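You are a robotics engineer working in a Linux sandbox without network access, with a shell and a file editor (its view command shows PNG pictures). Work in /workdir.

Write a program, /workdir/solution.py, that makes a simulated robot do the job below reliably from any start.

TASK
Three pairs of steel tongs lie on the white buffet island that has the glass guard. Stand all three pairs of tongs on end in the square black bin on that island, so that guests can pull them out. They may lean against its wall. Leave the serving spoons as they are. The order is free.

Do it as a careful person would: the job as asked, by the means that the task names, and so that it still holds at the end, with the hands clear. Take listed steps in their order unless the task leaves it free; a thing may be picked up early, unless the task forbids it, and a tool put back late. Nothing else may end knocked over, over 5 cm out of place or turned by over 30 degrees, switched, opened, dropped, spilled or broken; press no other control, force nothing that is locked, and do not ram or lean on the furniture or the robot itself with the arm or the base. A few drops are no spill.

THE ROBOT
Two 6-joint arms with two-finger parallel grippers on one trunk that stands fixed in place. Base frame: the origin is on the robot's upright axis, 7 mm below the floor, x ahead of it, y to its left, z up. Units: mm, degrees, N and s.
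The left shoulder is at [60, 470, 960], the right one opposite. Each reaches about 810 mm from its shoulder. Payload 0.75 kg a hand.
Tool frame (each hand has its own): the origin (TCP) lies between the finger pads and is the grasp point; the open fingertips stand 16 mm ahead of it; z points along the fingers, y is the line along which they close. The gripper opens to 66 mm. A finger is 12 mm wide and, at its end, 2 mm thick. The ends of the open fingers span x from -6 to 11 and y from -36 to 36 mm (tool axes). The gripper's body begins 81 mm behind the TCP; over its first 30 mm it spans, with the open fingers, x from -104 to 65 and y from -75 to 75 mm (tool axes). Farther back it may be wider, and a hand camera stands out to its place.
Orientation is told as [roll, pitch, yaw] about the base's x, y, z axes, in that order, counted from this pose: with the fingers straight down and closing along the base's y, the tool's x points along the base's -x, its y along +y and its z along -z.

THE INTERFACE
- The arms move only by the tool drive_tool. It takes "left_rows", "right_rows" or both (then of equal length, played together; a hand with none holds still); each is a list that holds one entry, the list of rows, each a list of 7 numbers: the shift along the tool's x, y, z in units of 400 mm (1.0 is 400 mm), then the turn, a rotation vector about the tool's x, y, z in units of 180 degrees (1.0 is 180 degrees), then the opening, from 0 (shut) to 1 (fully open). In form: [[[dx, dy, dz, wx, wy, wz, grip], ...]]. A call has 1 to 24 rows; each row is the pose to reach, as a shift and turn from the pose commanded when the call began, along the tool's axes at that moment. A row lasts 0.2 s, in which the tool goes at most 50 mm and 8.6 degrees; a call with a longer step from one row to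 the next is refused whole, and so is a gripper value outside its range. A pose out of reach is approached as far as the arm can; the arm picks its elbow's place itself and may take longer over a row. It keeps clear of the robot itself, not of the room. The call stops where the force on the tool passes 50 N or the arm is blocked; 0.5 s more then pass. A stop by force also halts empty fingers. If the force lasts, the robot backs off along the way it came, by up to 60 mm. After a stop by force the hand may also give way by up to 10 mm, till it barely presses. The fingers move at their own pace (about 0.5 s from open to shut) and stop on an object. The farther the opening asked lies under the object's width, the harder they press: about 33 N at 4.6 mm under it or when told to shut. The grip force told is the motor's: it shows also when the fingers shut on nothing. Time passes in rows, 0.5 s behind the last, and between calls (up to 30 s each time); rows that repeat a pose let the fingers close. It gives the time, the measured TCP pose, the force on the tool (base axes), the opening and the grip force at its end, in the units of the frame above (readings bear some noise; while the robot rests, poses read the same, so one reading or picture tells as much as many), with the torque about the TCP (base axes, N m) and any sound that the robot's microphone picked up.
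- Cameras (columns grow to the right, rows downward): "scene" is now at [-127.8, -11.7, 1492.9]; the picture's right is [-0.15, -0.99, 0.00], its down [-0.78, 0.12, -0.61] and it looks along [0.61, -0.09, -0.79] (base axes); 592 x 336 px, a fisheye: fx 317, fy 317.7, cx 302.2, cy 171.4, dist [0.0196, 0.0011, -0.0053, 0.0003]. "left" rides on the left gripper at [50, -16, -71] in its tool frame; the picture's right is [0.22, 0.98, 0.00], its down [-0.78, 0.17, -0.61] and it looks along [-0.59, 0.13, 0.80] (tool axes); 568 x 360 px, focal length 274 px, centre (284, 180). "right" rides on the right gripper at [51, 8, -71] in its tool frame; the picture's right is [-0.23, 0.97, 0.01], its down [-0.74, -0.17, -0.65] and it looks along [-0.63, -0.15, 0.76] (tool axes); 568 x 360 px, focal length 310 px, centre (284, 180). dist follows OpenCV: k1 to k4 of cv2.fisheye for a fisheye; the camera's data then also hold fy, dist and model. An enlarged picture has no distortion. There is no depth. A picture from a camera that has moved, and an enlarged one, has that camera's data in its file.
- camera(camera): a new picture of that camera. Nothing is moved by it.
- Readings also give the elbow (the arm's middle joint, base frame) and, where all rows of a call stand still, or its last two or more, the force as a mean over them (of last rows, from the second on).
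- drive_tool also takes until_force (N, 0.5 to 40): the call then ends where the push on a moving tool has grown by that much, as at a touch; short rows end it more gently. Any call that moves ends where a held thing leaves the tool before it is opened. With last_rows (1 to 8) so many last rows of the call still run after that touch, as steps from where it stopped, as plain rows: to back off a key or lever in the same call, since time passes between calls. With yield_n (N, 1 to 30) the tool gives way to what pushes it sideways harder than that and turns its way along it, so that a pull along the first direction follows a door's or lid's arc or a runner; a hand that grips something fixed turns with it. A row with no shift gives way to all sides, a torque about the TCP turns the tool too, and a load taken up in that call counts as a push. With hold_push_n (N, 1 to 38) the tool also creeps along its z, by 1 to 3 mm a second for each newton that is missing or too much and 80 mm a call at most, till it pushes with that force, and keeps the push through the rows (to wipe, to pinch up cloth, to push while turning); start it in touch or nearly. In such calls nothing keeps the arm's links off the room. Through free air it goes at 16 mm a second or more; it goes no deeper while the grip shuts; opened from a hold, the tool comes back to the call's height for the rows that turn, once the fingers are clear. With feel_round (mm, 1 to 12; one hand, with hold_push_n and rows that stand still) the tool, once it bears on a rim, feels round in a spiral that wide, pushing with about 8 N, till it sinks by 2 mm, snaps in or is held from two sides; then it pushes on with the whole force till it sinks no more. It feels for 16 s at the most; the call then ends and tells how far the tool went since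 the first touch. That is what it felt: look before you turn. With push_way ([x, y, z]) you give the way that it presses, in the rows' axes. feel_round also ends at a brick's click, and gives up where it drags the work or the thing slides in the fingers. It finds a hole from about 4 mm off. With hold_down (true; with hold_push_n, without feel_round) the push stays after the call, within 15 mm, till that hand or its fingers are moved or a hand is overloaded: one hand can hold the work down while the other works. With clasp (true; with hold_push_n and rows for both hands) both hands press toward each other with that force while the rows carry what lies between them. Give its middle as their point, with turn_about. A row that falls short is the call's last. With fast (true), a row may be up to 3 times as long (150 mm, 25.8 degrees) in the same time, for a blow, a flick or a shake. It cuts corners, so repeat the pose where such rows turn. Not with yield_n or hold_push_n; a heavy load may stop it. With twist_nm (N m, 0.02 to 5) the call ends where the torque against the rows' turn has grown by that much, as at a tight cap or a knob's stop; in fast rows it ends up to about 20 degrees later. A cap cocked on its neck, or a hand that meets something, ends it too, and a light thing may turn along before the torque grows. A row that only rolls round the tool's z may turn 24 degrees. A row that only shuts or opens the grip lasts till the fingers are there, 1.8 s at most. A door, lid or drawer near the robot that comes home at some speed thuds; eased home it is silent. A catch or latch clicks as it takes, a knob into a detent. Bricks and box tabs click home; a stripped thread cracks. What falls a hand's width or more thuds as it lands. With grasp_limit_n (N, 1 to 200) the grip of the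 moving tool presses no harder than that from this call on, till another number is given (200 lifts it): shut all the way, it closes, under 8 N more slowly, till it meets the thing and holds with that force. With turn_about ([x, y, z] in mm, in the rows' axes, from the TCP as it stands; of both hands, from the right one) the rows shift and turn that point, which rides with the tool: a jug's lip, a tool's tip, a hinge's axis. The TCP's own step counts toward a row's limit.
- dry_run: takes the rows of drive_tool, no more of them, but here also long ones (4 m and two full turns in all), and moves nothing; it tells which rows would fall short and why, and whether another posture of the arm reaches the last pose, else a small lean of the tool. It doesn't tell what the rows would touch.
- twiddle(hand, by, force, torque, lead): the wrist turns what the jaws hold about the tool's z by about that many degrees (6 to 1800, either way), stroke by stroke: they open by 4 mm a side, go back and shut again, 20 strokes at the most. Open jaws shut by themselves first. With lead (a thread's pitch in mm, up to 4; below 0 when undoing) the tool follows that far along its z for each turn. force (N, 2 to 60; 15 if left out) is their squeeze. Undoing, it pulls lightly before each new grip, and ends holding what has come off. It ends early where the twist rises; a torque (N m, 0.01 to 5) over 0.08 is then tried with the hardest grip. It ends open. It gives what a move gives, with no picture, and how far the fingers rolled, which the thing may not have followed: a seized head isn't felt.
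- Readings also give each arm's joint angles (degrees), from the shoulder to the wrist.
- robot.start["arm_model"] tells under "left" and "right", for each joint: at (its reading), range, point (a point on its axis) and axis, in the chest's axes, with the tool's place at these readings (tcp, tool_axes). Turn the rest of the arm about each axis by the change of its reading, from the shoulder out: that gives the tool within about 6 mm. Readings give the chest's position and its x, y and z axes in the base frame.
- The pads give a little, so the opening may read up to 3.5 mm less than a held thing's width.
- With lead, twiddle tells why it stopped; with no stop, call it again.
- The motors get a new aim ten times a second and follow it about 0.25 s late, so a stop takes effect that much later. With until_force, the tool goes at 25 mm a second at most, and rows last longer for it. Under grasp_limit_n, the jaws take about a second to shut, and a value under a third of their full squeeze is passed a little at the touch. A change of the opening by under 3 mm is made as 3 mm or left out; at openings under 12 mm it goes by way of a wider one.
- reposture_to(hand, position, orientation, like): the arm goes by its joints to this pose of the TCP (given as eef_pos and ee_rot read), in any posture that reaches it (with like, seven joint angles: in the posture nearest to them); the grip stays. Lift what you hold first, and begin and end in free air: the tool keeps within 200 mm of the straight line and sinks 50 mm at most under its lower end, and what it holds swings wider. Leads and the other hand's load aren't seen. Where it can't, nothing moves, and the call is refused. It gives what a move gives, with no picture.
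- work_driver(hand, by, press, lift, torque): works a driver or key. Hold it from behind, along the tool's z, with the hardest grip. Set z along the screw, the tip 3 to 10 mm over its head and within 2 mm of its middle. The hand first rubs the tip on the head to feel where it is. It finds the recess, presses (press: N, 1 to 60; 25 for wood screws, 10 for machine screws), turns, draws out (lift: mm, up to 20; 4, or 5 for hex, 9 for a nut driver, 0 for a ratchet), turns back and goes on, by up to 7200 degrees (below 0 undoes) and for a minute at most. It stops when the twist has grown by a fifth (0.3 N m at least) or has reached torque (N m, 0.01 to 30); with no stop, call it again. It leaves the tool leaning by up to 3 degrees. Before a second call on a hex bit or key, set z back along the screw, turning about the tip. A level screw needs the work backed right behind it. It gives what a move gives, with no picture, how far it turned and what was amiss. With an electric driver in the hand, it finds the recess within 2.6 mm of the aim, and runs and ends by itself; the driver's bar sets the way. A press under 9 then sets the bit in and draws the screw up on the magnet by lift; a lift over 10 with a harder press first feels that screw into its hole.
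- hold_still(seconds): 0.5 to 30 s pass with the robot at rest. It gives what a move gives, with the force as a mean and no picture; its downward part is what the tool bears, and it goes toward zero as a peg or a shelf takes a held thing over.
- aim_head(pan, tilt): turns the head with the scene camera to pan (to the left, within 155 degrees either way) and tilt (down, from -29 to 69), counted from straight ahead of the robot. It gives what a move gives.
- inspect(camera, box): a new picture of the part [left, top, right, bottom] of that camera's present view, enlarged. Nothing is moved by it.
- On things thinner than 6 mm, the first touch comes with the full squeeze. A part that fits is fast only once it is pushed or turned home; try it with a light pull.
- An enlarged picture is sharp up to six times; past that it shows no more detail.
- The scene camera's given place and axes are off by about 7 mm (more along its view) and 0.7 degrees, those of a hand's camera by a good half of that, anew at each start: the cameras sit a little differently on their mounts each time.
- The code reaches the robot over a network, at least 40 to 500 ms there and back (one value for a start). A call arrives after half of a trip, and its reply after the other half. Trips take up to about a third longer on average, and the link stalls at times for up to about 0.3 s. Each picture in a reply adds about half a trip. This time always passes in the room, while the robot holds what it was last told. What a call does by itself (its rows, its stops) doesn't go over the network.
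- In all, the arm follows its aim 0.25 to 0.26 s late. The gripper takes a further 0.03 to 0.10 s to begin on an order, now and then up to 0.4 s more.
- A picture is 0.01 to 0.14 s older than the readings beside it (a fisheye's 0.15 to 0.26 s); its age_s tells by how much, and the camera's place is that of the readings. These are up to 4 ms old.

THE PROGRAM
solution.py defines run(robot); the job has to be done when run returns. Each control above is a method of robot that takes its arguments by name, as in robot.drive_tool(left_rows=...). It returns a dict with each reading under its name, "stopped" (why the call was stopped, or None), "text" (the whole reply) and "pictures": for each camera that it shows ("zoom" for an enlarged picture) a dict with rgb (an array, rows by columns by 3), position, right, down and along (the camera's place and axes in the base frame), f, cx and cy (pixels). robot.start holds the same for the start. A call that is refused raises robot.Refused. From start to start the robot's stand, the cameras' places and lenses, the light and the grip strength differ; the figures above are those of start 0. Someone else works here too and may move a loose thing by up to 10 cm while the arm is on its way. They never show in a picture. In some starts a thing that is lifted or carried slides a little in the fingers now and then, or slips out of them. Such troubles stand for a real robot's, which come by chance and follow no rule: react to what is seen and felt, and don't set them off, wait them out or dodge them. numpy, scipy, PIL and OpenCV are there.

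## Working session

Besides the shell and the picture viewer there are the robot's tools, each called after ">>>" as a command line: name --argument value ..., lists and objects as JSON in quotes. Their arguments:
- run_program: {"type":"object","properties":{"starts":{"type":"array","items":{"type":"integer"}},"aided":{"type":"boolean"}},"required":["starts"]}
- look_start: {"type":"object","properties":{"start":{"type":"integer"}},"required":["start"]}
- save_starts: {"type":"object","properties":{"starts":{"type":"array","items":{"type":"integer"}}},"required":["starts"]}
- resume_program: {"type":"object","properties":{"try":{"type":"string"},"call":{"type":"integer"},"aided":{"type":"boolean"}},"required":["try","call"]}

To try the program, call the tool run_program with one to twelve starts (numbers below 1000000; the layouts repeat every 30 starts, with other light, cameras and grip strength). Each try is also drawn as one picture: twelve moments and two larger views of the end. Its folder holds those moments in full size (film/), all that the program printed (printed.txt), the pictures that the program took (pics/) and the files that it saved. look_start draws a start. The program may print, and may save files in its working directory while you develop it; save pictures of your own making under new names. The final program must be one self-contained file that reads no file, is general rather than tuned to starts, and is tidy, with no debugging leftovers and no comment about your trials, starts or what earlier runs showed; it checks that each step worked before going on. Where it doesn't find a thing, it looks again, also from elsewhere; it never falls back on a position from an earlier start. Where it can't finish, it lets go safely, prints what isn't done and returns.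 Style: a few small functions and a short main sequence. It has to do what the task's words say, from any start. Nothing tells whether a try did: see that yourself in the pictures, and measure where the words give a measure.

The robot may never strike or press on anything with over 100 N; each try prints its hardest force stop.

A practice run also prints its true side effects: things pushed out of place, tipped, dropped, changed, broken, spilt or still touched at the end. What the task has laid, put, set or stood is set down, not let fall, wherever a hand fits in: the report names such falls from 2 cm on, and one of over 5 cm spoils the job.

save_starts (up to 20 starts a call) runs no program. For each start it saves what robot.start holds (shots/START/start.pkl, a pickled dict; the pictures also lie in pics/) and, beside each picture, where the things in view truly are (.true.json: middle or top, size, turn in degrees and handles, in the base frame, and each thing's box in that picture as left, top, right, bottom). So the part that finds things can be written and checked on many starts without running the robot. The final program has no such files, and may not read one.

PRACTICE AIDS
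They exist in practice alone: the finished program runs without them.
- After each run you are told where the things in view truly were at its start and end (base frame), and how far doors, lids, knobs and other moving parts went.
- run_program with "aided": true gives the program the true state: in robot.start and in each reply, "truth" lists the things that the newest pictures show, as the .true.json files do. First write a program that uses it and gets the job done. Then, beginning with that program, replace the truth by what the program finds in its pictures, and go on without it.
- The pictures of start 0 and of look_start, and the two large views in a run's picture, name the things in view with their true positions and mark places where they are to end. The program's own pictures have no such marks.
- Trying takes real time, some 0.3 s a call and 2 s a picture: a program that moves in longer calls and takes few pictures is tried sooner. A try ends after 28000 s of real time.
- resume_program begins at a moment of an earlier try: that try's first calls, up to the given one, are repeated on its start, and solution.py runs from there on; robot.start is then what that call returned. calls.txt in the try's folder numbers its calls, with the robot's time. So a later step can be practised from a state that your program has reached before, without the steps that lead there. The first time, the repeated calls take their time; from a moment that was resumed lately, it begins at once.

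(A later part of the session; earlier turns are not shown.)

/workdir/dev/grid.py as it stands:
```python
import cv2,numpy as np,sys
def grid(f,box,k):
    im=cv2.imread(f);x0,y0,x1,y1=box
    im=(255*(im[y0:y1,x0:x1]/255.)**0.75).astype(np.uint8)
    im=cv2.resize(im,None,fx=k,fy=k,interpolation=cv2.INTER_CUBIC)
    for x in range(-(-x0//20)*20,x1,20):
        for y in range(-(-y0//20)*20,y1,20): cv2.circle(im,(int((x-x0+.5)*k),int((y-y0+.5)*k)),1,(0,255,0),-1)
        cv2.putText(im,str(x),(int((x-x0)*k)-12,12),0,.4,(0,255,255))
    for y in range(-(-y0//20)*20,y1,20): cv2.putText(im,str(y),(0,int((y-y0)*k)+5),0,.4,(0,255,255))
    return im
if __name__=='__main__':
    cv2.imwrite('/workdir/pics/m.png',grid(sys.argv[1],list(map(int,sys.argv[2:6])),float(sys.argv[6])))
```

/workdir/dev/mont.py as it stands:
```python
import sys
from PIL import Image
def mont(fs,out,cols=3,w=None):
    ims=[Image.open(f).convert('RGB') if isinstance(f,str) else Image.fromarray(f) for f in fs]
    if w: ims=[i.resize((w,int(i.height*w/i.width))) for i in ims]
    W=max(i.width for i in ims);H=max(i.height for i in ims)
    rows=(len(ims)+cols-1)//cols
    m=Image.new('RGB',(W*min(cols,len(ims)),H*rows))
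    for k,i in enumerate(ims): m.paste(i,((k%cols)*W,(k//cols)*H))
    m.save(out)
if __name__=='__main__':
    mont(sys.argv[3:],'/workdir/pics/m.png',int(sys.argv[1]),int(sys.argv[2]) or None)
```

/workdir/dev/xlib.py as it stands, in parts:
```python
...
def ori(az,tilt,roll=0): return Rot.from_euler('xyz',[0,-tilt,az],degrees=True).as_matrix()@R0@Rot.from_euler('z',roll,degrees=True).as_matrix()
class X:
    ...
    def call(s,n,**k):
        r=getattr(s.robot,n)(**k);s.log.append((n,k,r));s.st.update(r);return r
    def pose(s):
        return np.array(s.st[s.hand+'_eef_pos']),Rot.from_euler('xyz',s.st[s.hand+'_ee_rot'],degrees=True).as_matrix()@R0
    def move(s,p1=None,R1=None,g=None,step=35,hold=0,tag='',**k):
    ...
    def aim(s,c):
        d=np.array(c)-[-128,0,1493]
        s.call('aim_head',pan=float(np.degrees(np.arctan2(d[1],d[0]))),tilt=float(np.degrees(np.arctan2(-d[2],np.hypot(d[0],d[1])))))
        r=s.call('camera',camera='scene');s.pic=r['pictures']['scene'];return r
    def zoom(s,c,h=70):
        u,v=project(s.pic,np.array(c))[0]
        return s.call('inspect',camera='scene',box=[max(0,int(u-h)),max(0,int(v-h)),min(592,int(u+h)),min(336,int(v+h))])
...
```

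View /workdir/runs/006_start14/film.png

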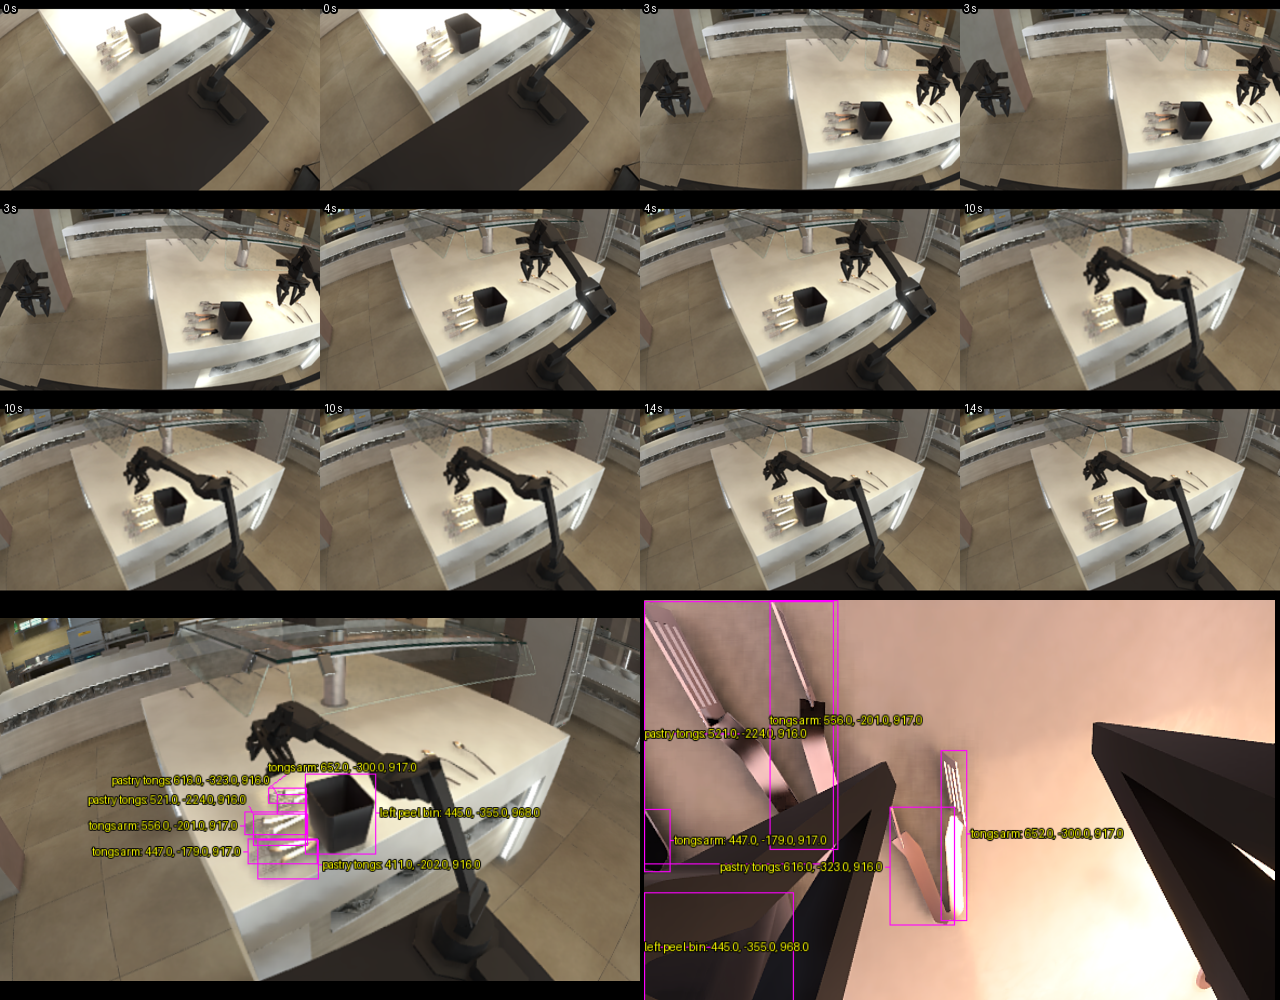

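```bash
cd /workdir && cat dev/xlib.py - > solution.py <<'EOF'
def run(robot):
    x=X(robot)
    x.call('aim_head',pan=-5,tilt=24);x.pic=x.call('camera',camera='scene')['pictures']['scene']
    x.call('inspect',camera='scene',box=[60,20,360,320])
    x.call('inspect',camera='scene',box=[230,20,530,320])
    x.hand='left';x.move([330,600,1300],ori(-35,40));x.call('camera',camera='left')
    x.hand='right';x.move([330,-600,1300],ori(45,40));x.call('camera',camera='right')
    pickle.dump(x.log,open('log.pkl','wb'))
EOF
```

```text
(no output)
```

>>> run_program --starts '[1]' --aided true

```text
start 1: the program ran to its end; ended at 8 s after 8 calls; force stops 0; side effects: none; picture: runs/007_start1/film.png
truly, at the start (base frame, mm): pastry tongs middle [399.0, 108.0, 925.0], turned 48.0 degrees; left peel bin middle [533.0, 6.0, 979.0], turned -38.0 degrees; pastry tongs middle [509.0, 157.0, 925.0], turned 48.0 degrees; pastry tongs middle [644.0, 144.0, 925.0], turned 48.0 degrees; tongs arm middle [412.0, 150.0, 926.0], turned to -0.0 degrees (shut 0.0, open 16.0); tongs arm middle [522.0, 199.0, 926.0], turned to -0.0 degrees (shut 0.0, open 16.0)
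truly, at the end (base frame, mm): pastry tongs middle [399.0, 108.0, 925.0], turned 48.0 degrees; left peel bin middle [533.0, 6.0, 979.0], turned -38.0 degrees; pastry tongs middle [509.0, 157.0, 925.0], turned 48.0 degrees; pastry tongs middle [644.0, 144.0, 925.0], turned 48.0 degrees
truly, parts that move: tongs arm turns from 0 (shut) to 16 (open) degrees: -0 at the start, -0 to -0 on the way, -0 at the end; tongs arm turns from 0 (shut) to 16 (open) degrees: -0 at the start, -0 to -0 on the way, -0 at the end
         t=4.9 p=[ 327.6  601.1 1299.3] err=[-2.4  1.1 -0.7] ang=[-0.1  0.3  0.5] F=[-6.1, -10.0, -17.6] w=66.0 gf=0.0 
         t=7.8 p=[ 327.6 -601.1 1301. ] err=[-2.4 -1.1  1. ] ang=[ 0.4  0.1 -0.6] F=[-7.4, 11.0, -19.7] w=66.0 gf=0.0
```

```bash
cd /workdir/runs/007_start1/pics && ls *.png && python3 -c "
import sys,glob;sys.path.insert(0,'/workdir/dev')
from grid import *;from mont import mont
z=sorted(glob.glob('*zoom.png'));l=sorted(glob.glob('*left.png'))[-1];r=sorted(glob.glob('*right.png'))[-1]
mont([grid(f,(0,0,592,592),1.5)[:,:,::-1] for f in z]+[grid(f,(0,0,568,360),1.5)[:,:,::-1] for f in (l,r)],'/workdir/pics/m.png',2)
im=cv2.imread('/workdir/pics/m.png');cv2.imwrite('/workdir/pics/m.png',im[:888+540])"
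```

```text
000_left.png
000_right.png
000_scene.png
002_scene.png
003_zoom.png
004_zoom.png
006_left.png
009_right.png
```

View /workdir/pics/m.png

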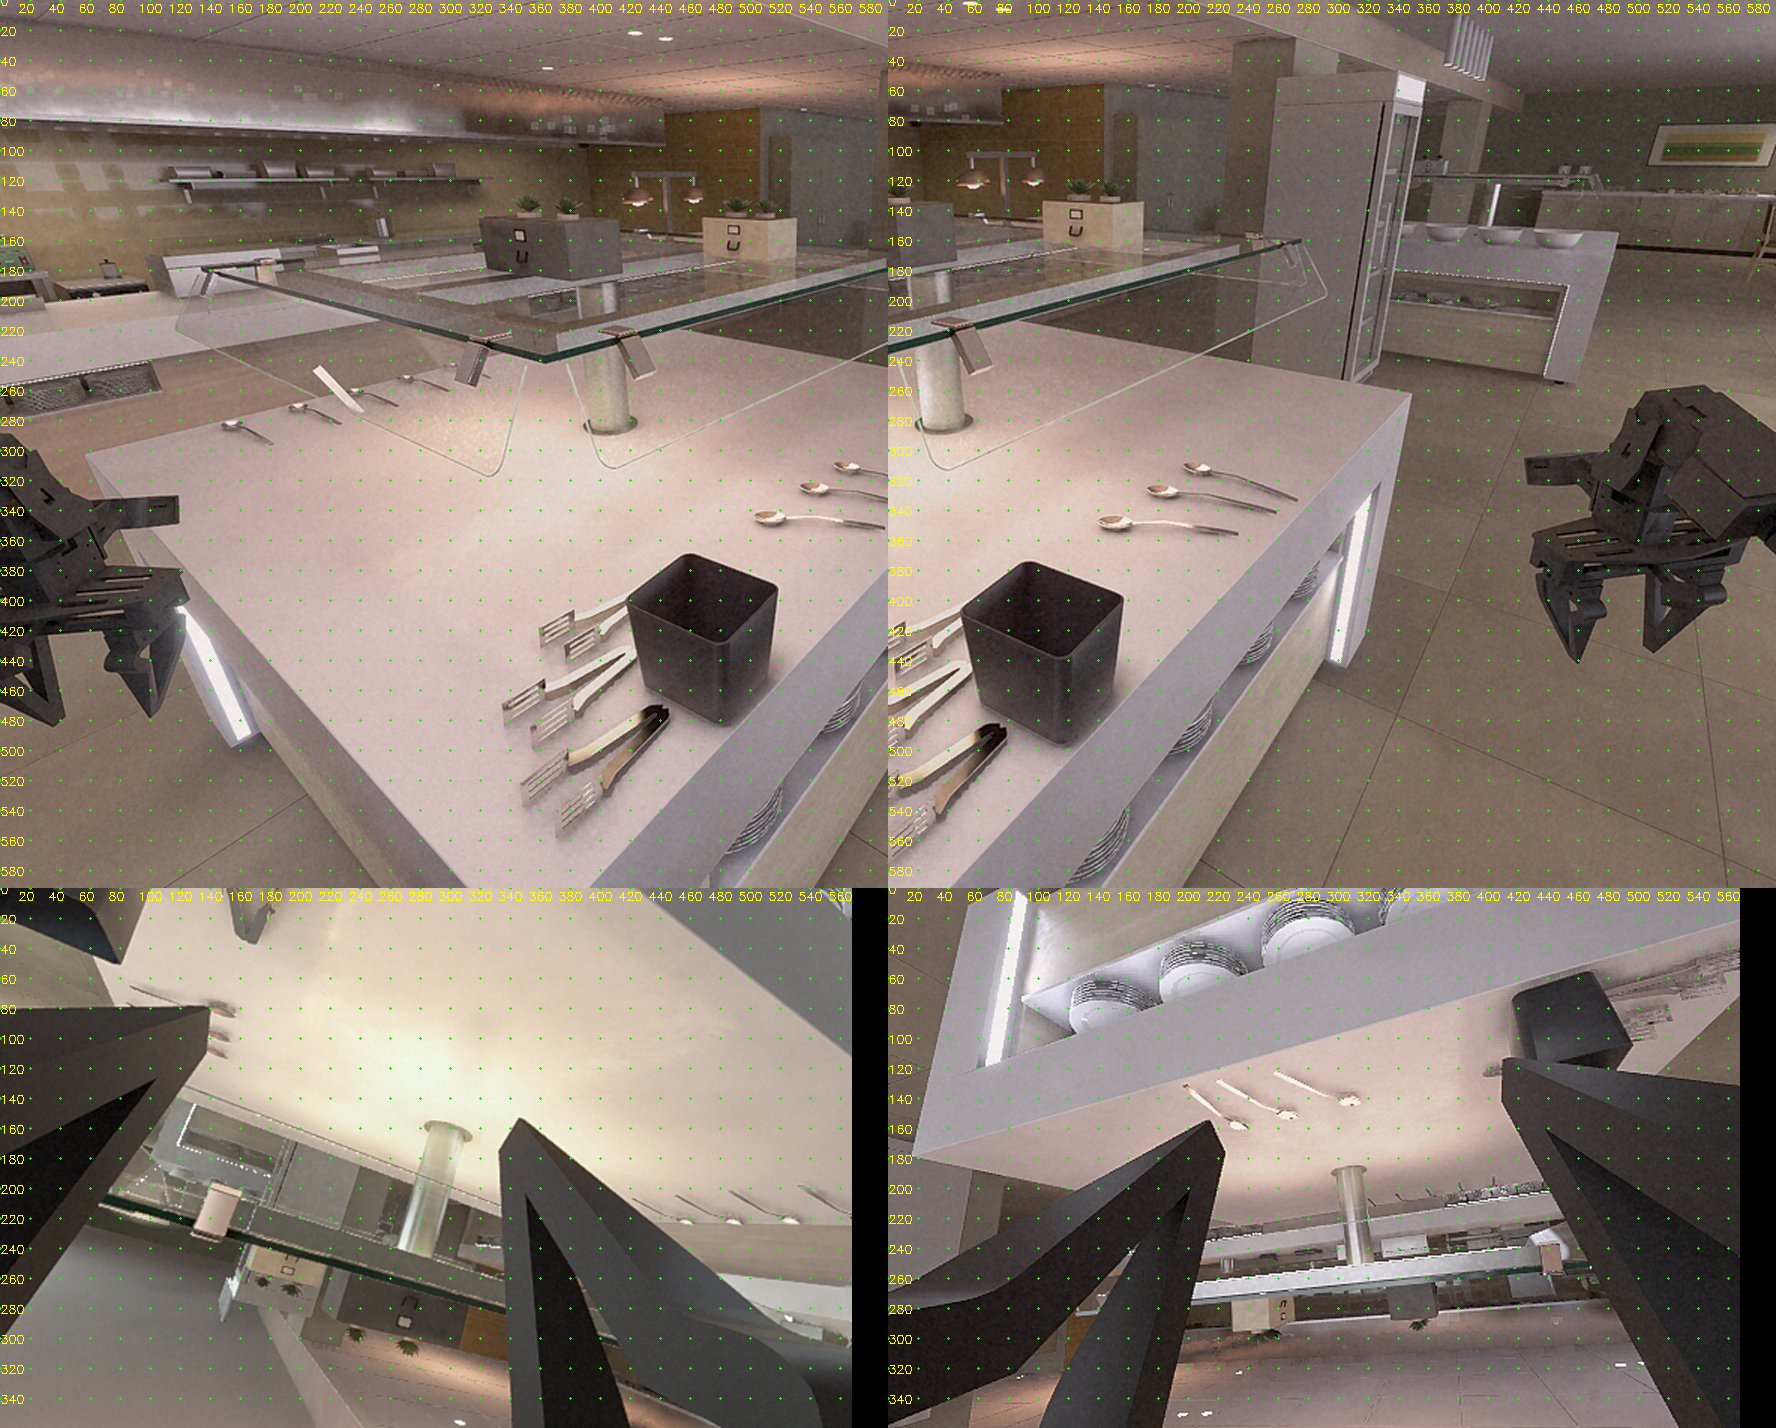

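```bash
cd /workdir/dev && cat > glass.py <<'EOF'
from xlib import *
import json
from scipy.optimize import least_squares
L=lambda n:{k:np.array(v) for k,v in json.load(open(f'/workdir/runs/007_start1/pics/{n}.json')).items()}
A,B,Lc,Rc=L('003_zoom'),L('004_zoom'),L('006_left'),L('009_right')
def ray(p,u,v):return p['along']+p['right']*(u/1.5-p['cx'])/p['f']+p['down']*(v/1.5-p['cy'])/p['f']
def on(p,u,v,z):r=ray(p,u,v);return p['position']+r*(z-p['position'][2])/r[2]
a,b,c,d=on(A,88,456,910),on(A,466,886,910),on(A,596,886,910),on(B,1411-888,394,910)
print(a,b,c,d)
u=(d-c)/np.linalg.norm(d-c);v=(a-b)/np.linalg.norm(a-b);print(np.degrees(np.arctan2(u[1],u[0])),np.degrees(np.arctan2(v[1],v[0])))
t=np.linalg.lstsq(np.array([u,-v]).T,b-c,rcond=None)[0];O=c+t[0]*u;print('corner',O)
M=np.array([u,[-u[1],u[0],0],[0,0,1]]);f=lambda P:M@(np.array(P)-O)
print('size',f(a),f(d))
for z in(1260,1280,1300,1320,1340):print(z,f(on(A,548,358,z)),f(on(A,205,275,z)),f(on(B,1300-888,240,z)))
for z in(1180,1200,1220,1240,1260):print(z,f(on(A,497,480,z)),f(on(A,175,328,z)),f(on(A,605,472,z)),f(on(B,1330-888,295,z)))
for p,uv in((Rc,(704,380)),(Lc,(98,317))):
    r1,r2=ray(A,548,358),ray(p,*uv);t=np.linalg.lstsq(np.array([r1,-r2]).T,p['position']-A['position'],rcond=None)[0];print(f(A['position']+t[0]*r1),f(p['position']+t[1]*r2))
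for P in([478,62,917],[588,111,917],[723,98,917],[533,6,979],[60,470,960],[60,-470,960]):print(f(P))
EOF
python3 glass.py
```

```text
[1377.8 1461.9  910. ] [288.8 234.5 910. ] [277.9 110.5 910. ] [ 1573.6 -1033.2   910. ]
-41.4324644485382 48.42024153924525
corner [222.3 159.5 910. ]
size [   4.5 1741.     0. ] [1802.4   -0.     0. ]
1260 [447.9 499.3 350. ] [ 399.4 2003.7  350. ] [2114.1  484.8  350. ]
1280 [405.9 438.6 370. ] [ 360.9 1834.8  370. ] [1952.2  425.2  370. ]
1300 [363.9 377.9 390. ] [ 322.4 1665.8  390. ] [1790.4  365.5  390. ]
1320 [321.9 317.2 410. ] [ 283.9 1496.9  410. ] [1628.5  305.8  410. ]
1340 [279.9 256.5 430. ] [ 245.4 1328.   430. ] [1466.6  246.2  430. ]
1180 [233.1 331.2 270. ] [ 238.  1702.4  270. ] [328.9 239.2 270. ] [1673.6  222.7  270. ]
1200 [212.5 293.5 290. ] [ 217.1 1588.   290. ] [303.  206.6 290. ] [1572.5  191.   290. ]
1220 [191.9 255.7 310. ] [ 196.2 1473.7  310. ] [277. 174. 310.] [1471.5  159.3  310. ]
1240 [171.3 218.  330. ] [ 175.3 1359.3  330. ] [251.  141.4 330. ] [1370.4  127.6  330. ]
1260 [150.7 180.2 350. ] [ 154.4 1245.   350. ] [225.  108.8 350. ] [1269.3   95.9  350. ]
[294.2 277.2 423.2] [319.3 279.4 482.4]
[282.3 260.  428.8] [282.3 259.8 427.9]
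[256.2  96.1   7. ]
[306.3 205.6   7. ]
[416.1 285.2   7. ]
[334.5  90.5  69. ]
[-327.1  125.4   50. ]
[ 294.9 -579.4   50. ]
```

```bash
cd /workdir/dev && cat > vis.py <<'EOF'
import numpy as np, cv2
from scipy.spatial.transform import Rotation as Rot
RNG=np.random.default_rng(0)
def turn(axes,angles): return Rot.from_euler(axes,angles,degrees=True).as_matrix()
def outline(lines,step):
    points,ways=[],[]
    for line in lines:
        line=np.array(line,float)
        for a,b in zip(line,line[1:]):
            length=np.linalg.norm(b-a);n=max(1,round(length/step))
            points+=[a+(b-a)*(i+.5)/n for i in range(n)];ways+=[(b-a)/length]*n
    return np.array([points,ways],np.float32)
def tongs_lines(squeeze=0):
    handle=[(x,y,0) for x,y in [(-4,0),(-9,5),(2,16.2),(96.4,26.8),(117,35)]]
    inner=[(8,2.1,0),(101,12.1,0),(121,22,0)]
    paddle=[(x,27.8,z) for x,z in [(117,-17),(117,17),(178,17),(178,-17),(117,-17)]]
    slots=[[(127,27.8,z),(169,27.8,z)] for z in(-10.5,-1,8.5)]
    arm=[np.array(l)@turn('z',-squeeze/2).T for l in [handle,inner,paddle]+slots]
    return arm+[l*[1,-1,1] for l in arm]
def lying(p): return np.array(p)@turn('y',-4.6).T+[-90,0,7.5]
LYING=outline([lying(l) for l in tongs_lines()],6)
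def bin_lines():
    out=[];rings=[]
    for a,b,z in((67,77.5,139),(52,61,2)):
        for s in(1,-1):
            out+=[[(s*a,10-b,z),(s*a,b-10,z)],[(10-a,s*b,z),(a-10,s*b,z)]]
        rings.append([(s*(a-3.5),t*(b-3.5),z) for s in(1,-1) for t in(1,-1)])
    return out+list(zip(*rings))
class View:
    def __init__(s,pic,blurs=(1,3),noise=6):
        s.pic=pic;s.eye=np.array(pic['position'],float)
        s.K=np.array([[pic['f'],0,pic['cx']],[0,pic['f'],pic['cy']],[0,0,1]])@np.array([pic['right'],pic['down'],pic['along']])
        im=cv2.GaussianBlur(pic['rgb'].astype(np.float32),(0,0),1.0)
        g=cv2.Sobel(im,-1,1,0)+1j*cv2.Sobel(im,-1,0,1)
        d=-(g*g).sum(2);e=np.abs(d)
        c=noise*max(np.median(e),15)
        F=d/np.sqrt((e+c)*(cv2.dilate(e,np.ones((5,5)))+c))
        F=np.dstack([F.real,F.imag])
        F=sum(cv2.GaussianBlur(F,(0,0),b) for b in blurs)
        F[[0,-1]]=0;F[:,[0,-1]]=0;s.F=F;s.c=c
    def pixels(s,P):
        c=(P-s.eye)@s.K.T;return c[...,:2]/np.maximum(c[...,2:],1)
    def match(s,shape,q):
        if len(q)>2000:return np.concatenate([s.match(shape,q[i:i+2000]) for i in range(0,len(q),2000)])
        M=(s.K@turn('xyz',q[:,3:6])*q[:,6,None,None]).astype(np.float32).transpose(1,0,2)
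        x,y,z=M@shape[0].T+((q[:,:3]-s.eye)@s.K.T).T[:,:,None].astype(np.float32)
        a,b,c=M@shape[1].T
        z=np.maximum(z,1);x/=z;y/=z;a-=x*c;b-=y*c
        h,w=s.F.shape[:2]
        f=s.F.reshape(-1,2).take(y.clip(0,h-1).astype(np.int32)*w+x.clip(0,w-1).astype(np.int32),axis=0)
        return ((f[...,0]*(a*a-b*b)+f[...,1]*2*a*b)/(a*a+b*b+1e-6)).mean(1)
    def fit(s,shape,guess,spread,tries=6000,pull=0.01,n=100,gens=70):
        guess,spread=np.array(guess,float),np.array(spread,float)
        worth=lambda z:s.match(shape,guess+spread*z)-pull*(z**2).sum(1)-(np.maximum(np.abs(z)-1,0)**2).sum(1)
        z=RNG.uniform(-1,1,(tries,7))*(spread>0);w=worth(z);i=np.argsort(-w)[:n];z,w=z[i],w[i]
        for _ in range(gens):
            lead=z[RNG.choice(np.argsort(-w)[:n//5],n)]
            t=z+RNG.uniform(.3,1,(n,1))*(lead-z+z[RNG.permutation(n)]-z[RNG.permutation(n)])
            wt=worth(t);b=wt>w;z[b],w[b]=t[b],wt[b]
        q=guess+spread*z[w.argmax()]
        return q,s.match(shape,q[None])[0]
def place(q,P):return q[:3]+q[6]*np.array(P)@turn('xyz',q[3:6]).T
def draw(im,view,shape,q,col=(0,255,0)):
    for u,v in view.pixels(place(q,shape[0])):
        if abs(u)<5000 and abs(v)<5000:cv2.circle(im,(int(u),int(v)),1,col,-1)
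def true_q(t,zt):
    k=t['size'][2]/180;a=t['yaw']+90;R=turn('z',a)
    p=np.array(t['centre'])+R@[k*.5,-k*19.5,0]*[1,1,0];return np.array([p[0],p[1],zt,0,0,a,k])
EOF
cat > t1.py <<'EOF'
from vis import *
from mont import mont
import pickle,glob,time
np.set_printoptions(precision=1,suppress=True,linewidth=200)
ims=[];ims2=[]
for f in sorted(glob.glob('/workdir/runs/006*/log.pkl')):
    log=pickle.load(open(f,'rb'));print(f)
    z=[r for n,k,r in log if n=='inspect'][0]
    B=[t for t in z['truth'] if 'bin' in t['name']][0];zt=B['foot_top_z'][0]
    T=[true_q(t,zt) for t in sorted(z['truth'],key=lambda t:t['centre'][0]) if t['name']=='pastry tongs']
    v=View(z['pictures']['zoom']);im=v.pic['rgb'].copy()
    for t in T:
        t0=time.time();q,s=v.fit(LYING,t,[35,35,0,0,0,15,.08]);draw(im,v,LYING,q);print('  scene',(q-t)*[1,1,1,1,1,1,100],round(s,2),round(time.time()-t0,2),int(v.c))
    ims.append(im)
    H=[(log[i-1][2],k['camera'],r) for i,(n,k,r) in enumerate(log) if n=='camera' and k['camera']!='scene']
    for (m,h,r),i in zip(H,[0,0,1,1,2]):
        v=View(r['pictures'][h]);im=v.pic['rgb'].copy();tcp=np.array(m[h+'_eef_pos'])
        sh=np.concatenate([[place(t,LYING[0])-tcp,LYING[1]@turn('z',t[5]).T] for t in T],1).astype(np.float32)
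        q,s=v.fit(sh,[*tcp,0,0,0,1],[18,18,18,8,8,8,0],tries=20000,n=200,gens=120);draw(im,v,sh,q);print('  hand',i,q[:3]-tcp,q[3:6],round(s,2));ims2.append(im)
mont(ims,'/workdir/pics/m.png',3);mont(ims2,'/workdir/pics/m1.png',5,380)
EOF
python3 t1.py
```

```text
/workdir/runs/006_start0/log.pkl
  scene [-14.6   5.6   0.    0.    0.   -0.2  -0.7] 0.77 0.04 261
  scene [-15.5   6.    0.    0.    0.   -0.1  -1.1] 0.9 0.04 261
  scene [-15.3   4.9   0.    0.    0.   -0.3  -1. ] 0.87 0.04 261
  hand 0 [0.8 5.2 0.6] [ 0.1 -3.2  4.8] 0.35
  hand 0 [-1.8 12.  -1.3] [-1.2 -3.1  4.9] 0.26
  hand 1 [-6.8  9.3  3.5] [-2.2 -5.1  4. ] 0.56
  hand 1 [-5.9 11.2  3. ] [-1.8 -4.6  4.6] 0.6
  hand 2 [-10.3  10.6   2.2] [-3.2 -6.2  3.5] 0.26
/workdir/runs/006_start10/log.pkl
  scene [-1.8 -6.8  0.   0.   0.  -0.8  0.2] 0.78 0.04 351
  scene [-1.  -6.6  0.   0.   0.  -0.8  0.2] 0.86 0.04 351
  scene [-0.9 -7.3  0.   0.   0.   0.   0.2] 0.82 0.04 351
  hand 0 [2.  2.2 4.3] [1.6 0.5 0.7] 0.5
  hand 0 [1.4 3.8 3.9] [1.  0.1 0.4] 0.36
  hand 1 [-2.8  3.2  0.1] [ 1.3 -0.4  0.4] 0.23
  hand 1 [1.3 2.9 2.7] [1.2 0.6 0.5] 0.42
  hand 2 [1.4 1.  0.8] [ 1.1  0.4 -0.1] 0.22
/workdir/runs/006_start13/log.pkl
  scene [-1.9  5.7  0.   0.   0.  -0.9 -0.1] 0.83 0.04 268
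  scene [-2.2  5.2  0.   0.   0.  -1.1 -0.5] 0.75 0.04 268
  scene [ 1.2  6.3  0.   0.   0.   0.9 -1.8] 0.66 0.04 268
  hand 0 [2.5 2.3 1.9] [ 0.6  0.4 -1.9] 0.79
  hand 0 [4.4 5.  0.6] [-0.5  1.  -2.2] 0.57
  hand 1 [0.6 2.2 4.2] [ 1.3  0.4 -1.4] 0.56
  hand 1 [-0.8  5.8 -3.1] [ 0.3 -1.6 -1.9] 0.6
  hand 2 [2.9 1.1 4.6] [ 2.   1.3 -1. ] 0.17
/workdir/runs/006_start14/log.pkl
  scene [-0.7  0.3  0.   0.   0.   1.2  0.4] 0.82 0.04 393
  scene [ 0.   1.5  0.   0.   0.   0.8 -0.2] 0.85 0.04 393
  scene [ 3.3  3.7  0.   0.   0.   1.9 -1.9] 0.71 0.04 393
  hand 0 [0.5 8.  0. ] [-1.8 -2.4 -4.5] 0.42
  hand 0 [-1.1  8.  -3.7] [-2.6 -3.1 -3.5] 0.37
  hand 1 [ 0.7 10.3  0.4] [-1.7 -1.4 -4. ] 0.75
  hand 1 [-1.4  7.9  0.8] [-1.3 -2.3 -3.7] 0.7
  hand 2 [-0.6  9.6  1. ] [-1.1 -1.  -3.3] 0.47
/workdir/runs/006_start3/log.pkl
  scene [-16.1  -2.2   0.    0.    0.   -0.6  -0.3] 0.89 0.04 416
  scene [-17.5  -1.7   0.    0.    0.    0.1  -1.2] 0.93 0.04 416
  scene [-19.6  -1.4   0.    0.    0.    0.5  -2.1] 0.69 0.04 416
  hand 0 [ 0.  -3.8 -3.4] [ 3.  -1.6  1. ] 0.55
  hand 0 [-2.7 -0.8 -5.9] [ 2.8 -2.2  0.1] 0.36
  hand 1 [-0.6 -4.6 -8.7] [ 2.9 -1.3  0.6] 0.35
  hand 1 [-2.2 -5.  -8. ] [ 3.4 -1.1  0.2] 0.45
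  hand 2 [ -1.9 -10.4  -9.2] [ 3.7 -1.  -0.7] 0.24
/workdir/runs/006_start8/log.pkl
  scene [-12.3  -0.8   0.    0.    0.   -0.4  -2.2] 0.74 0.04 325
  scene [-13.5  -2.5   0.    0.    0.   -0.4  -2.1] 0.87 0.04 325
  scene [-15.8  -3.4   0.    0.    0.    0.   -3.2] 0.84 0.04 325
  hand 0 [ 1.2 -5.1 -4.9] [-0.4  0.2  0.7] 0.51
  hand 0 [ 1.3 -4.5 -3.9] [-0.6  0.6  1.2] 0.47
  hand 1 [ 2.3 -8.1 -4.2] [0.2 0.6 1. ] 0.43
  hand 1 [ 0.9 -6.1 -5.5] [-0.3  0.3  0.8] 0.57
  hand 2 [ 0.5 -9.7 -3.5] [ 0.7 -0.2  1.1] 0.32
```

View /workdir/pics/m.png

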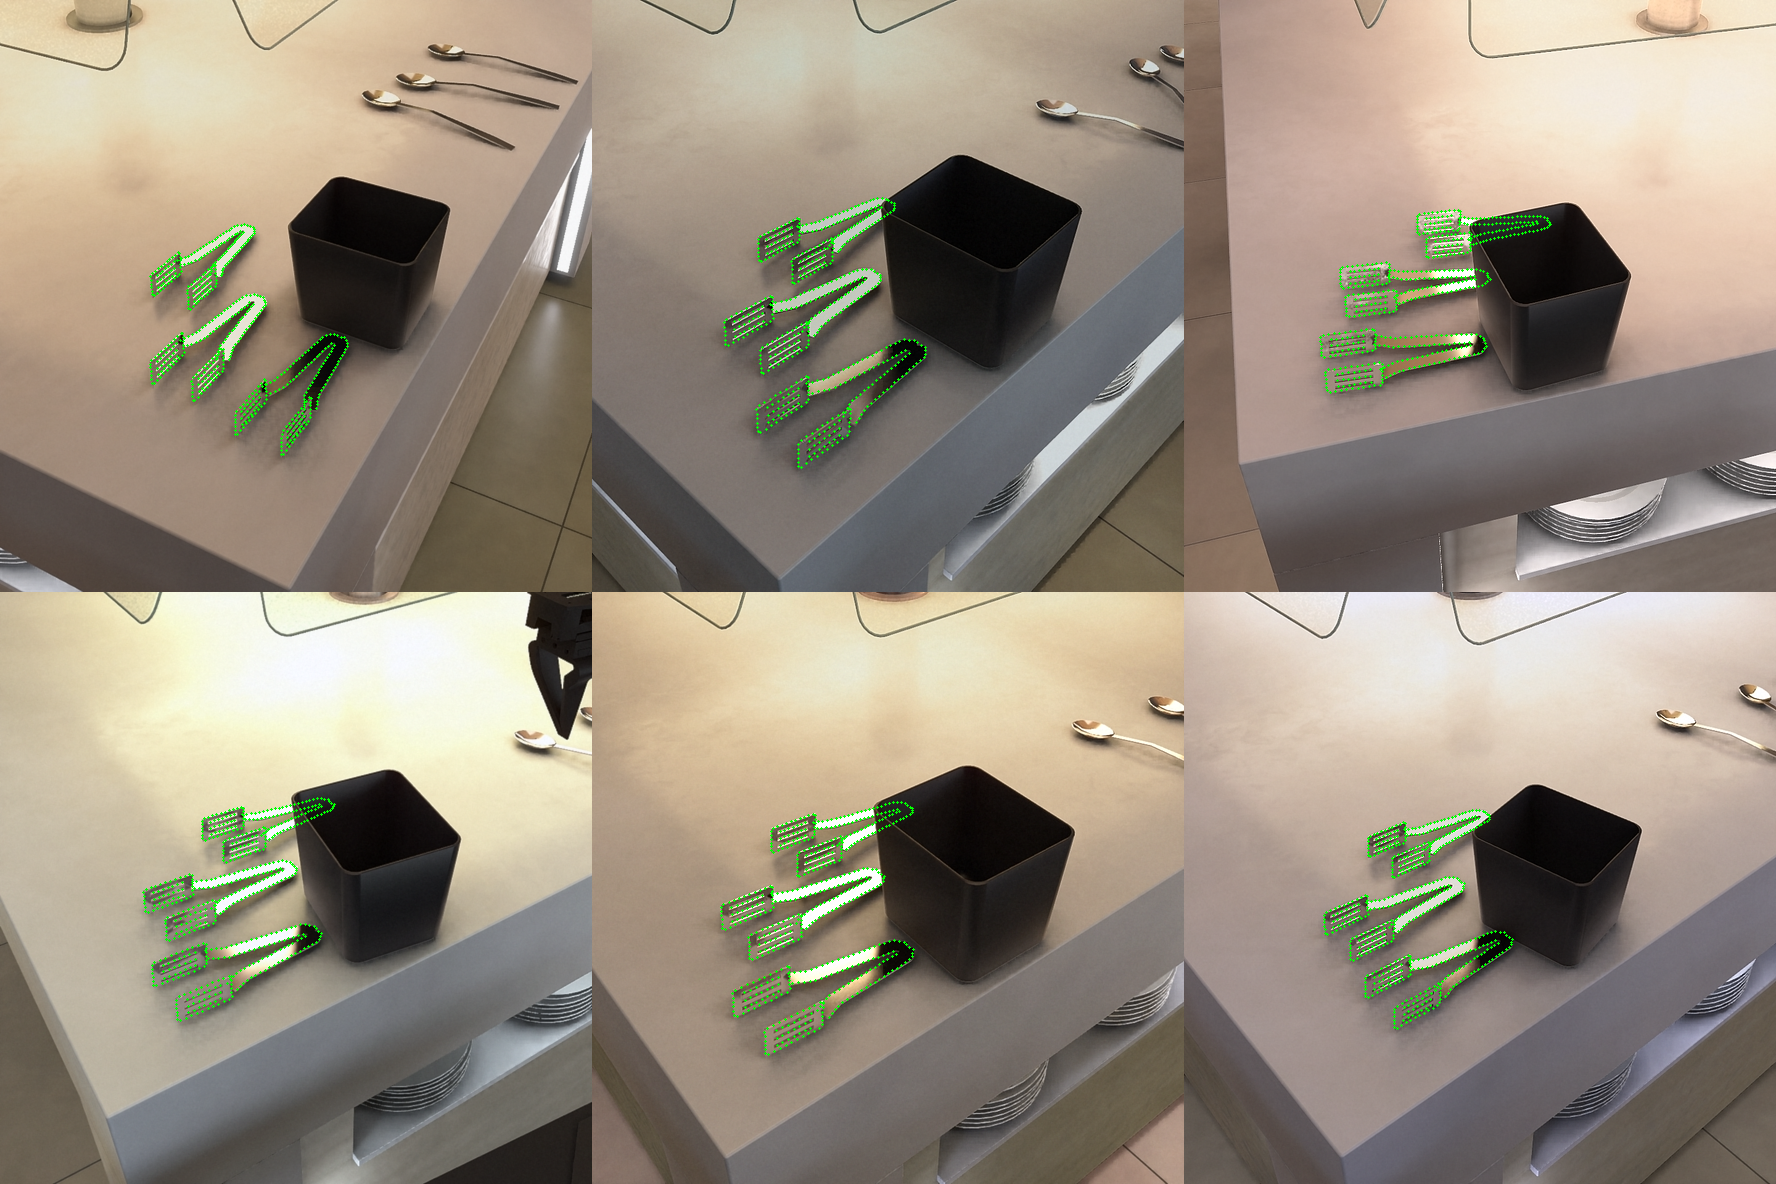

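View /workdir/pics/m1.png

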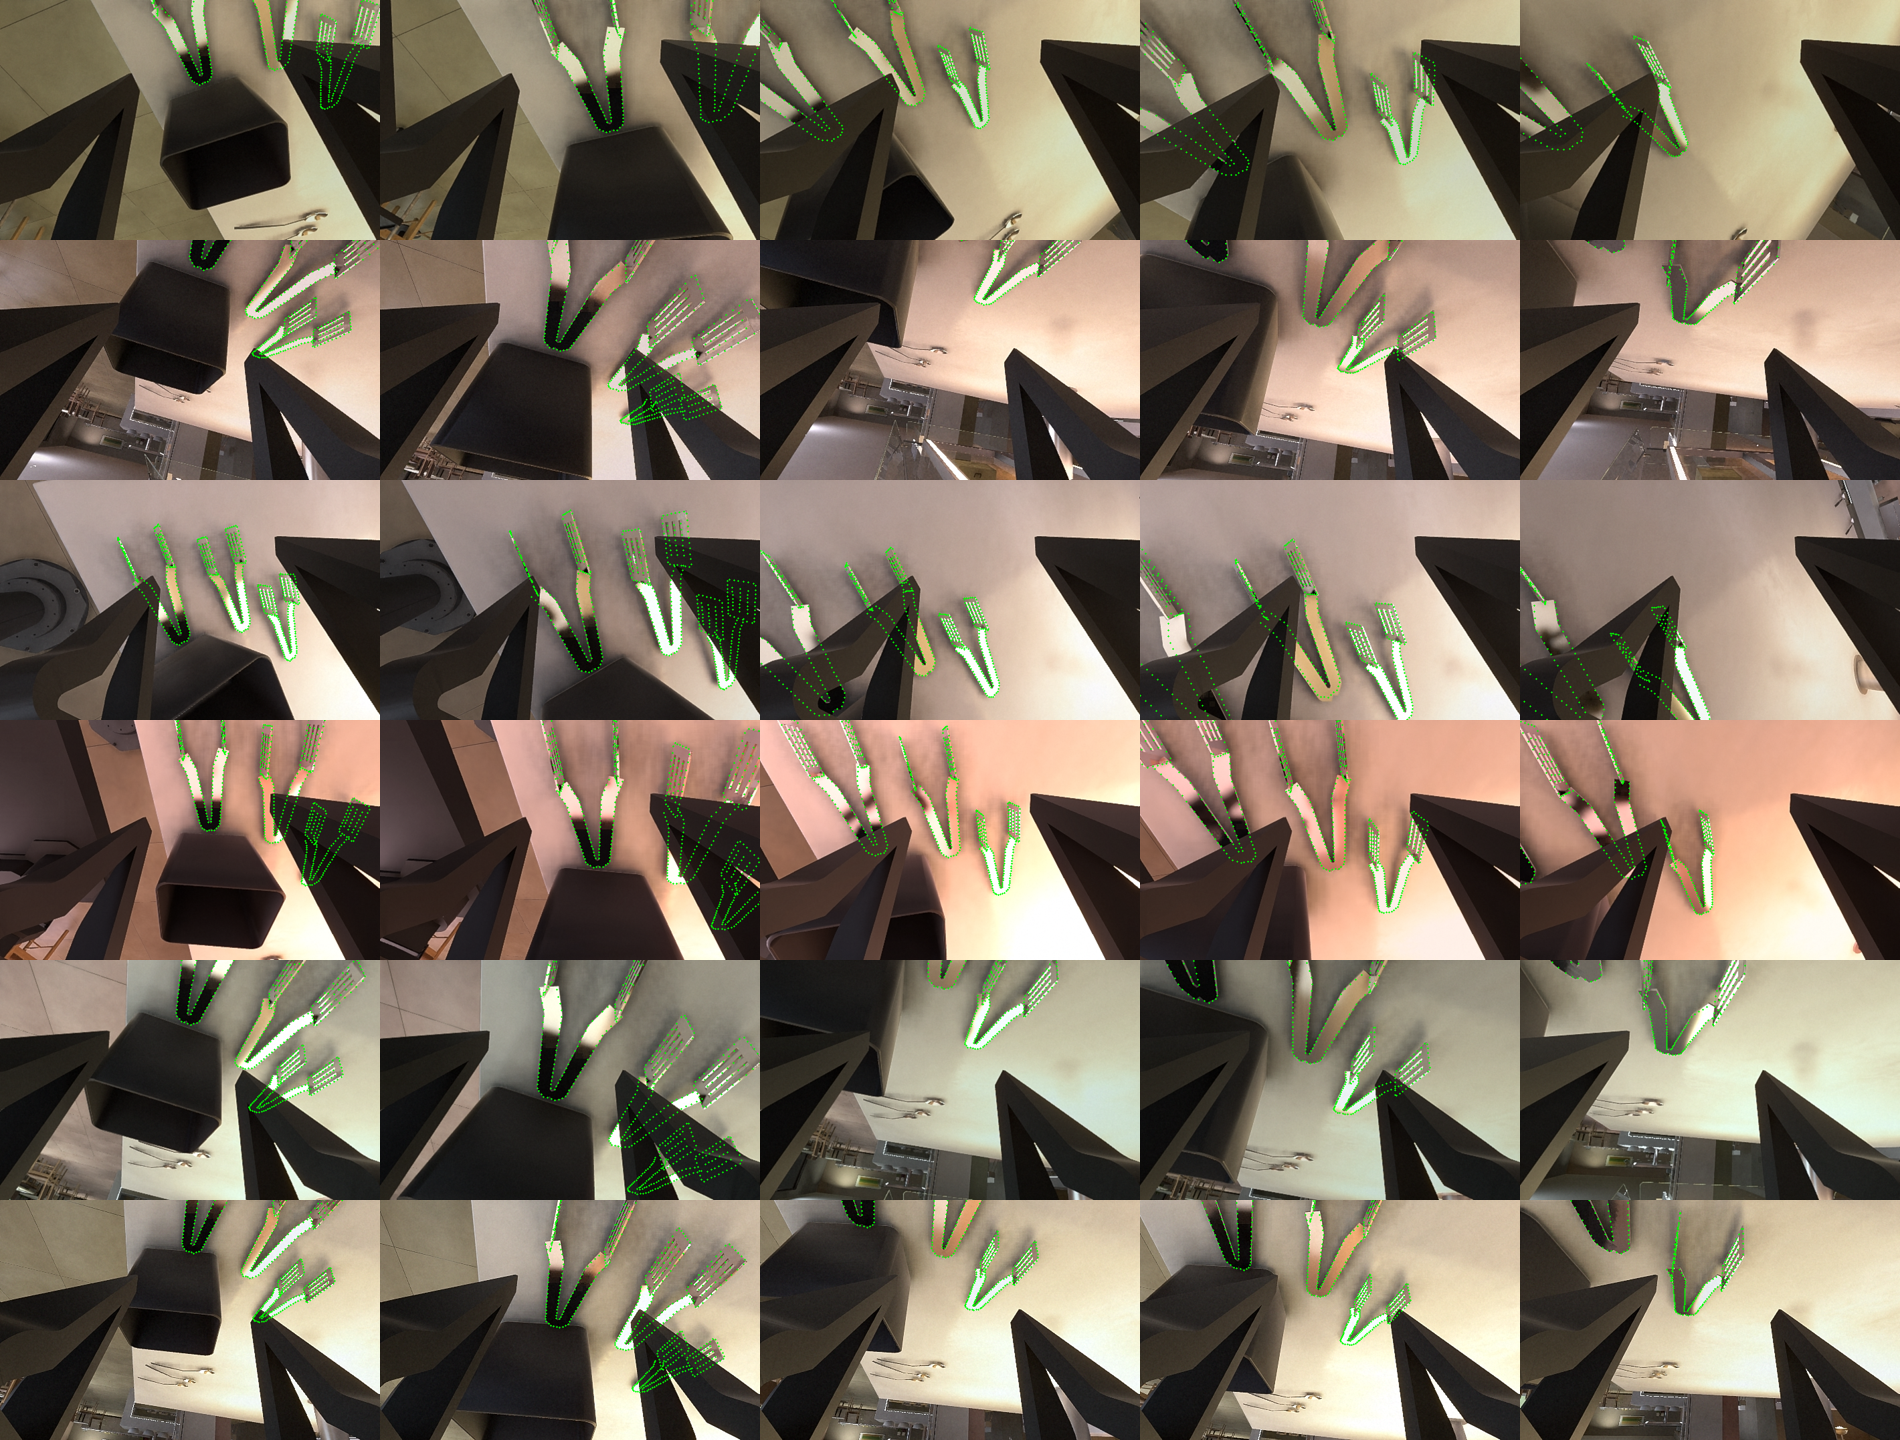

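```bash
cd /workdir && cat dev/xlib.py dev/vis.py - > solution.py <<'EOF'
import io,contextlib
def run(robot):
    buf=io.StringIO()
    with contextlib.redirect_stdout(buf): go(robot)
    open('out.txt','w').write(buf.getvalue())
def go(robot):
    x=X(robot);x.move([300,470,1158],ori(0,0));r=x.aim([450,100,980])
    B=[t for t in r['truth'] if 'bin' in t['name']][0];zt=B['foot_top_z'][0]
    t=true_q(sorted([t for t in r['truth'] if t['name']=='pastry tongs'],key=lambda t:t['centre'][0])[0],zt)
    az=t[5]+180;k=t[6];R=ori(az,30);u=-turn('z',t[5])[:,0]
    g=place(t,lying([38,0,0]))
    x.move(g-70*u+[0,0,150],ori(az,15),tag='pre');x.move(g-60*u+[0,0,70],ori(az,20),tag='pre')
    v=View(x.call('camera',camera='left')['pictures']['left'])
    q,s=v.fit(LYING,t,[25,25,15,6,6,8,0],tries=20000);print(q-t,s)
    R=turn('xyz',q[3:6])@ori(180,30);g=place(q,lying([38,0,0]))-R@[2,0,8]
    x.move(g+[0,0,25],R,g=.85);x.move(g+[0,0,12],R)
    x.move(g-[0,0,10],R,until_force=5,step=3,tag='touch')
    r=x.move(g=0,hold=3,tag='shut');w=r['left_grip_width']
    def rep(tag):
        r=x.zoom(x.pose()[0]-[0,0,50],60);p,R_=x.pose()
        for a in r['truth']:
            if 'pivot' in a and np.linalg.norm(a['pivot']-p)<70:
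                print('##',tag,'lean',round(np.degrees(np.arcsin(a['axis'][2]))),'now',a['now'],'w',x.st['left_grip_width'],'tilt',round(np.degrees(np.arccos(-R_[2,2]))),'h',round(p[2]-zt),'piv',R_.T@(a['pivot']-p))
        x.call('camera',camera='left')
    x.move(g-15*u+[0,0,60],R);rep('firm')
    x.move(g=0,hold=4,grasp_limit_n=1);rep('lim1')
    x.move(g-50*u+[0,0,170],R,step=15);rep('up')
    x.move(g-70*u+[0,0,170],ori(az,12),step=15);rep('pitch')
    x.move(g=0,hold=4,grasp_limit_n=200);rep('firm')
    x.move(g=(w+7.5*k)/66,hold=4);rep('pos')
    x.move(g=0,hold=4,grasp_limit_n=200);rep('firm')
    x.move(g-70*u+[0,0,170],ori(az,30))
    x.move(g-40*u+[0,0,300],ori(az,60));rep('high')
    pickle.dump(x.log,open('log.pkl','wb'))
EOF
```

```text
(no output)
```

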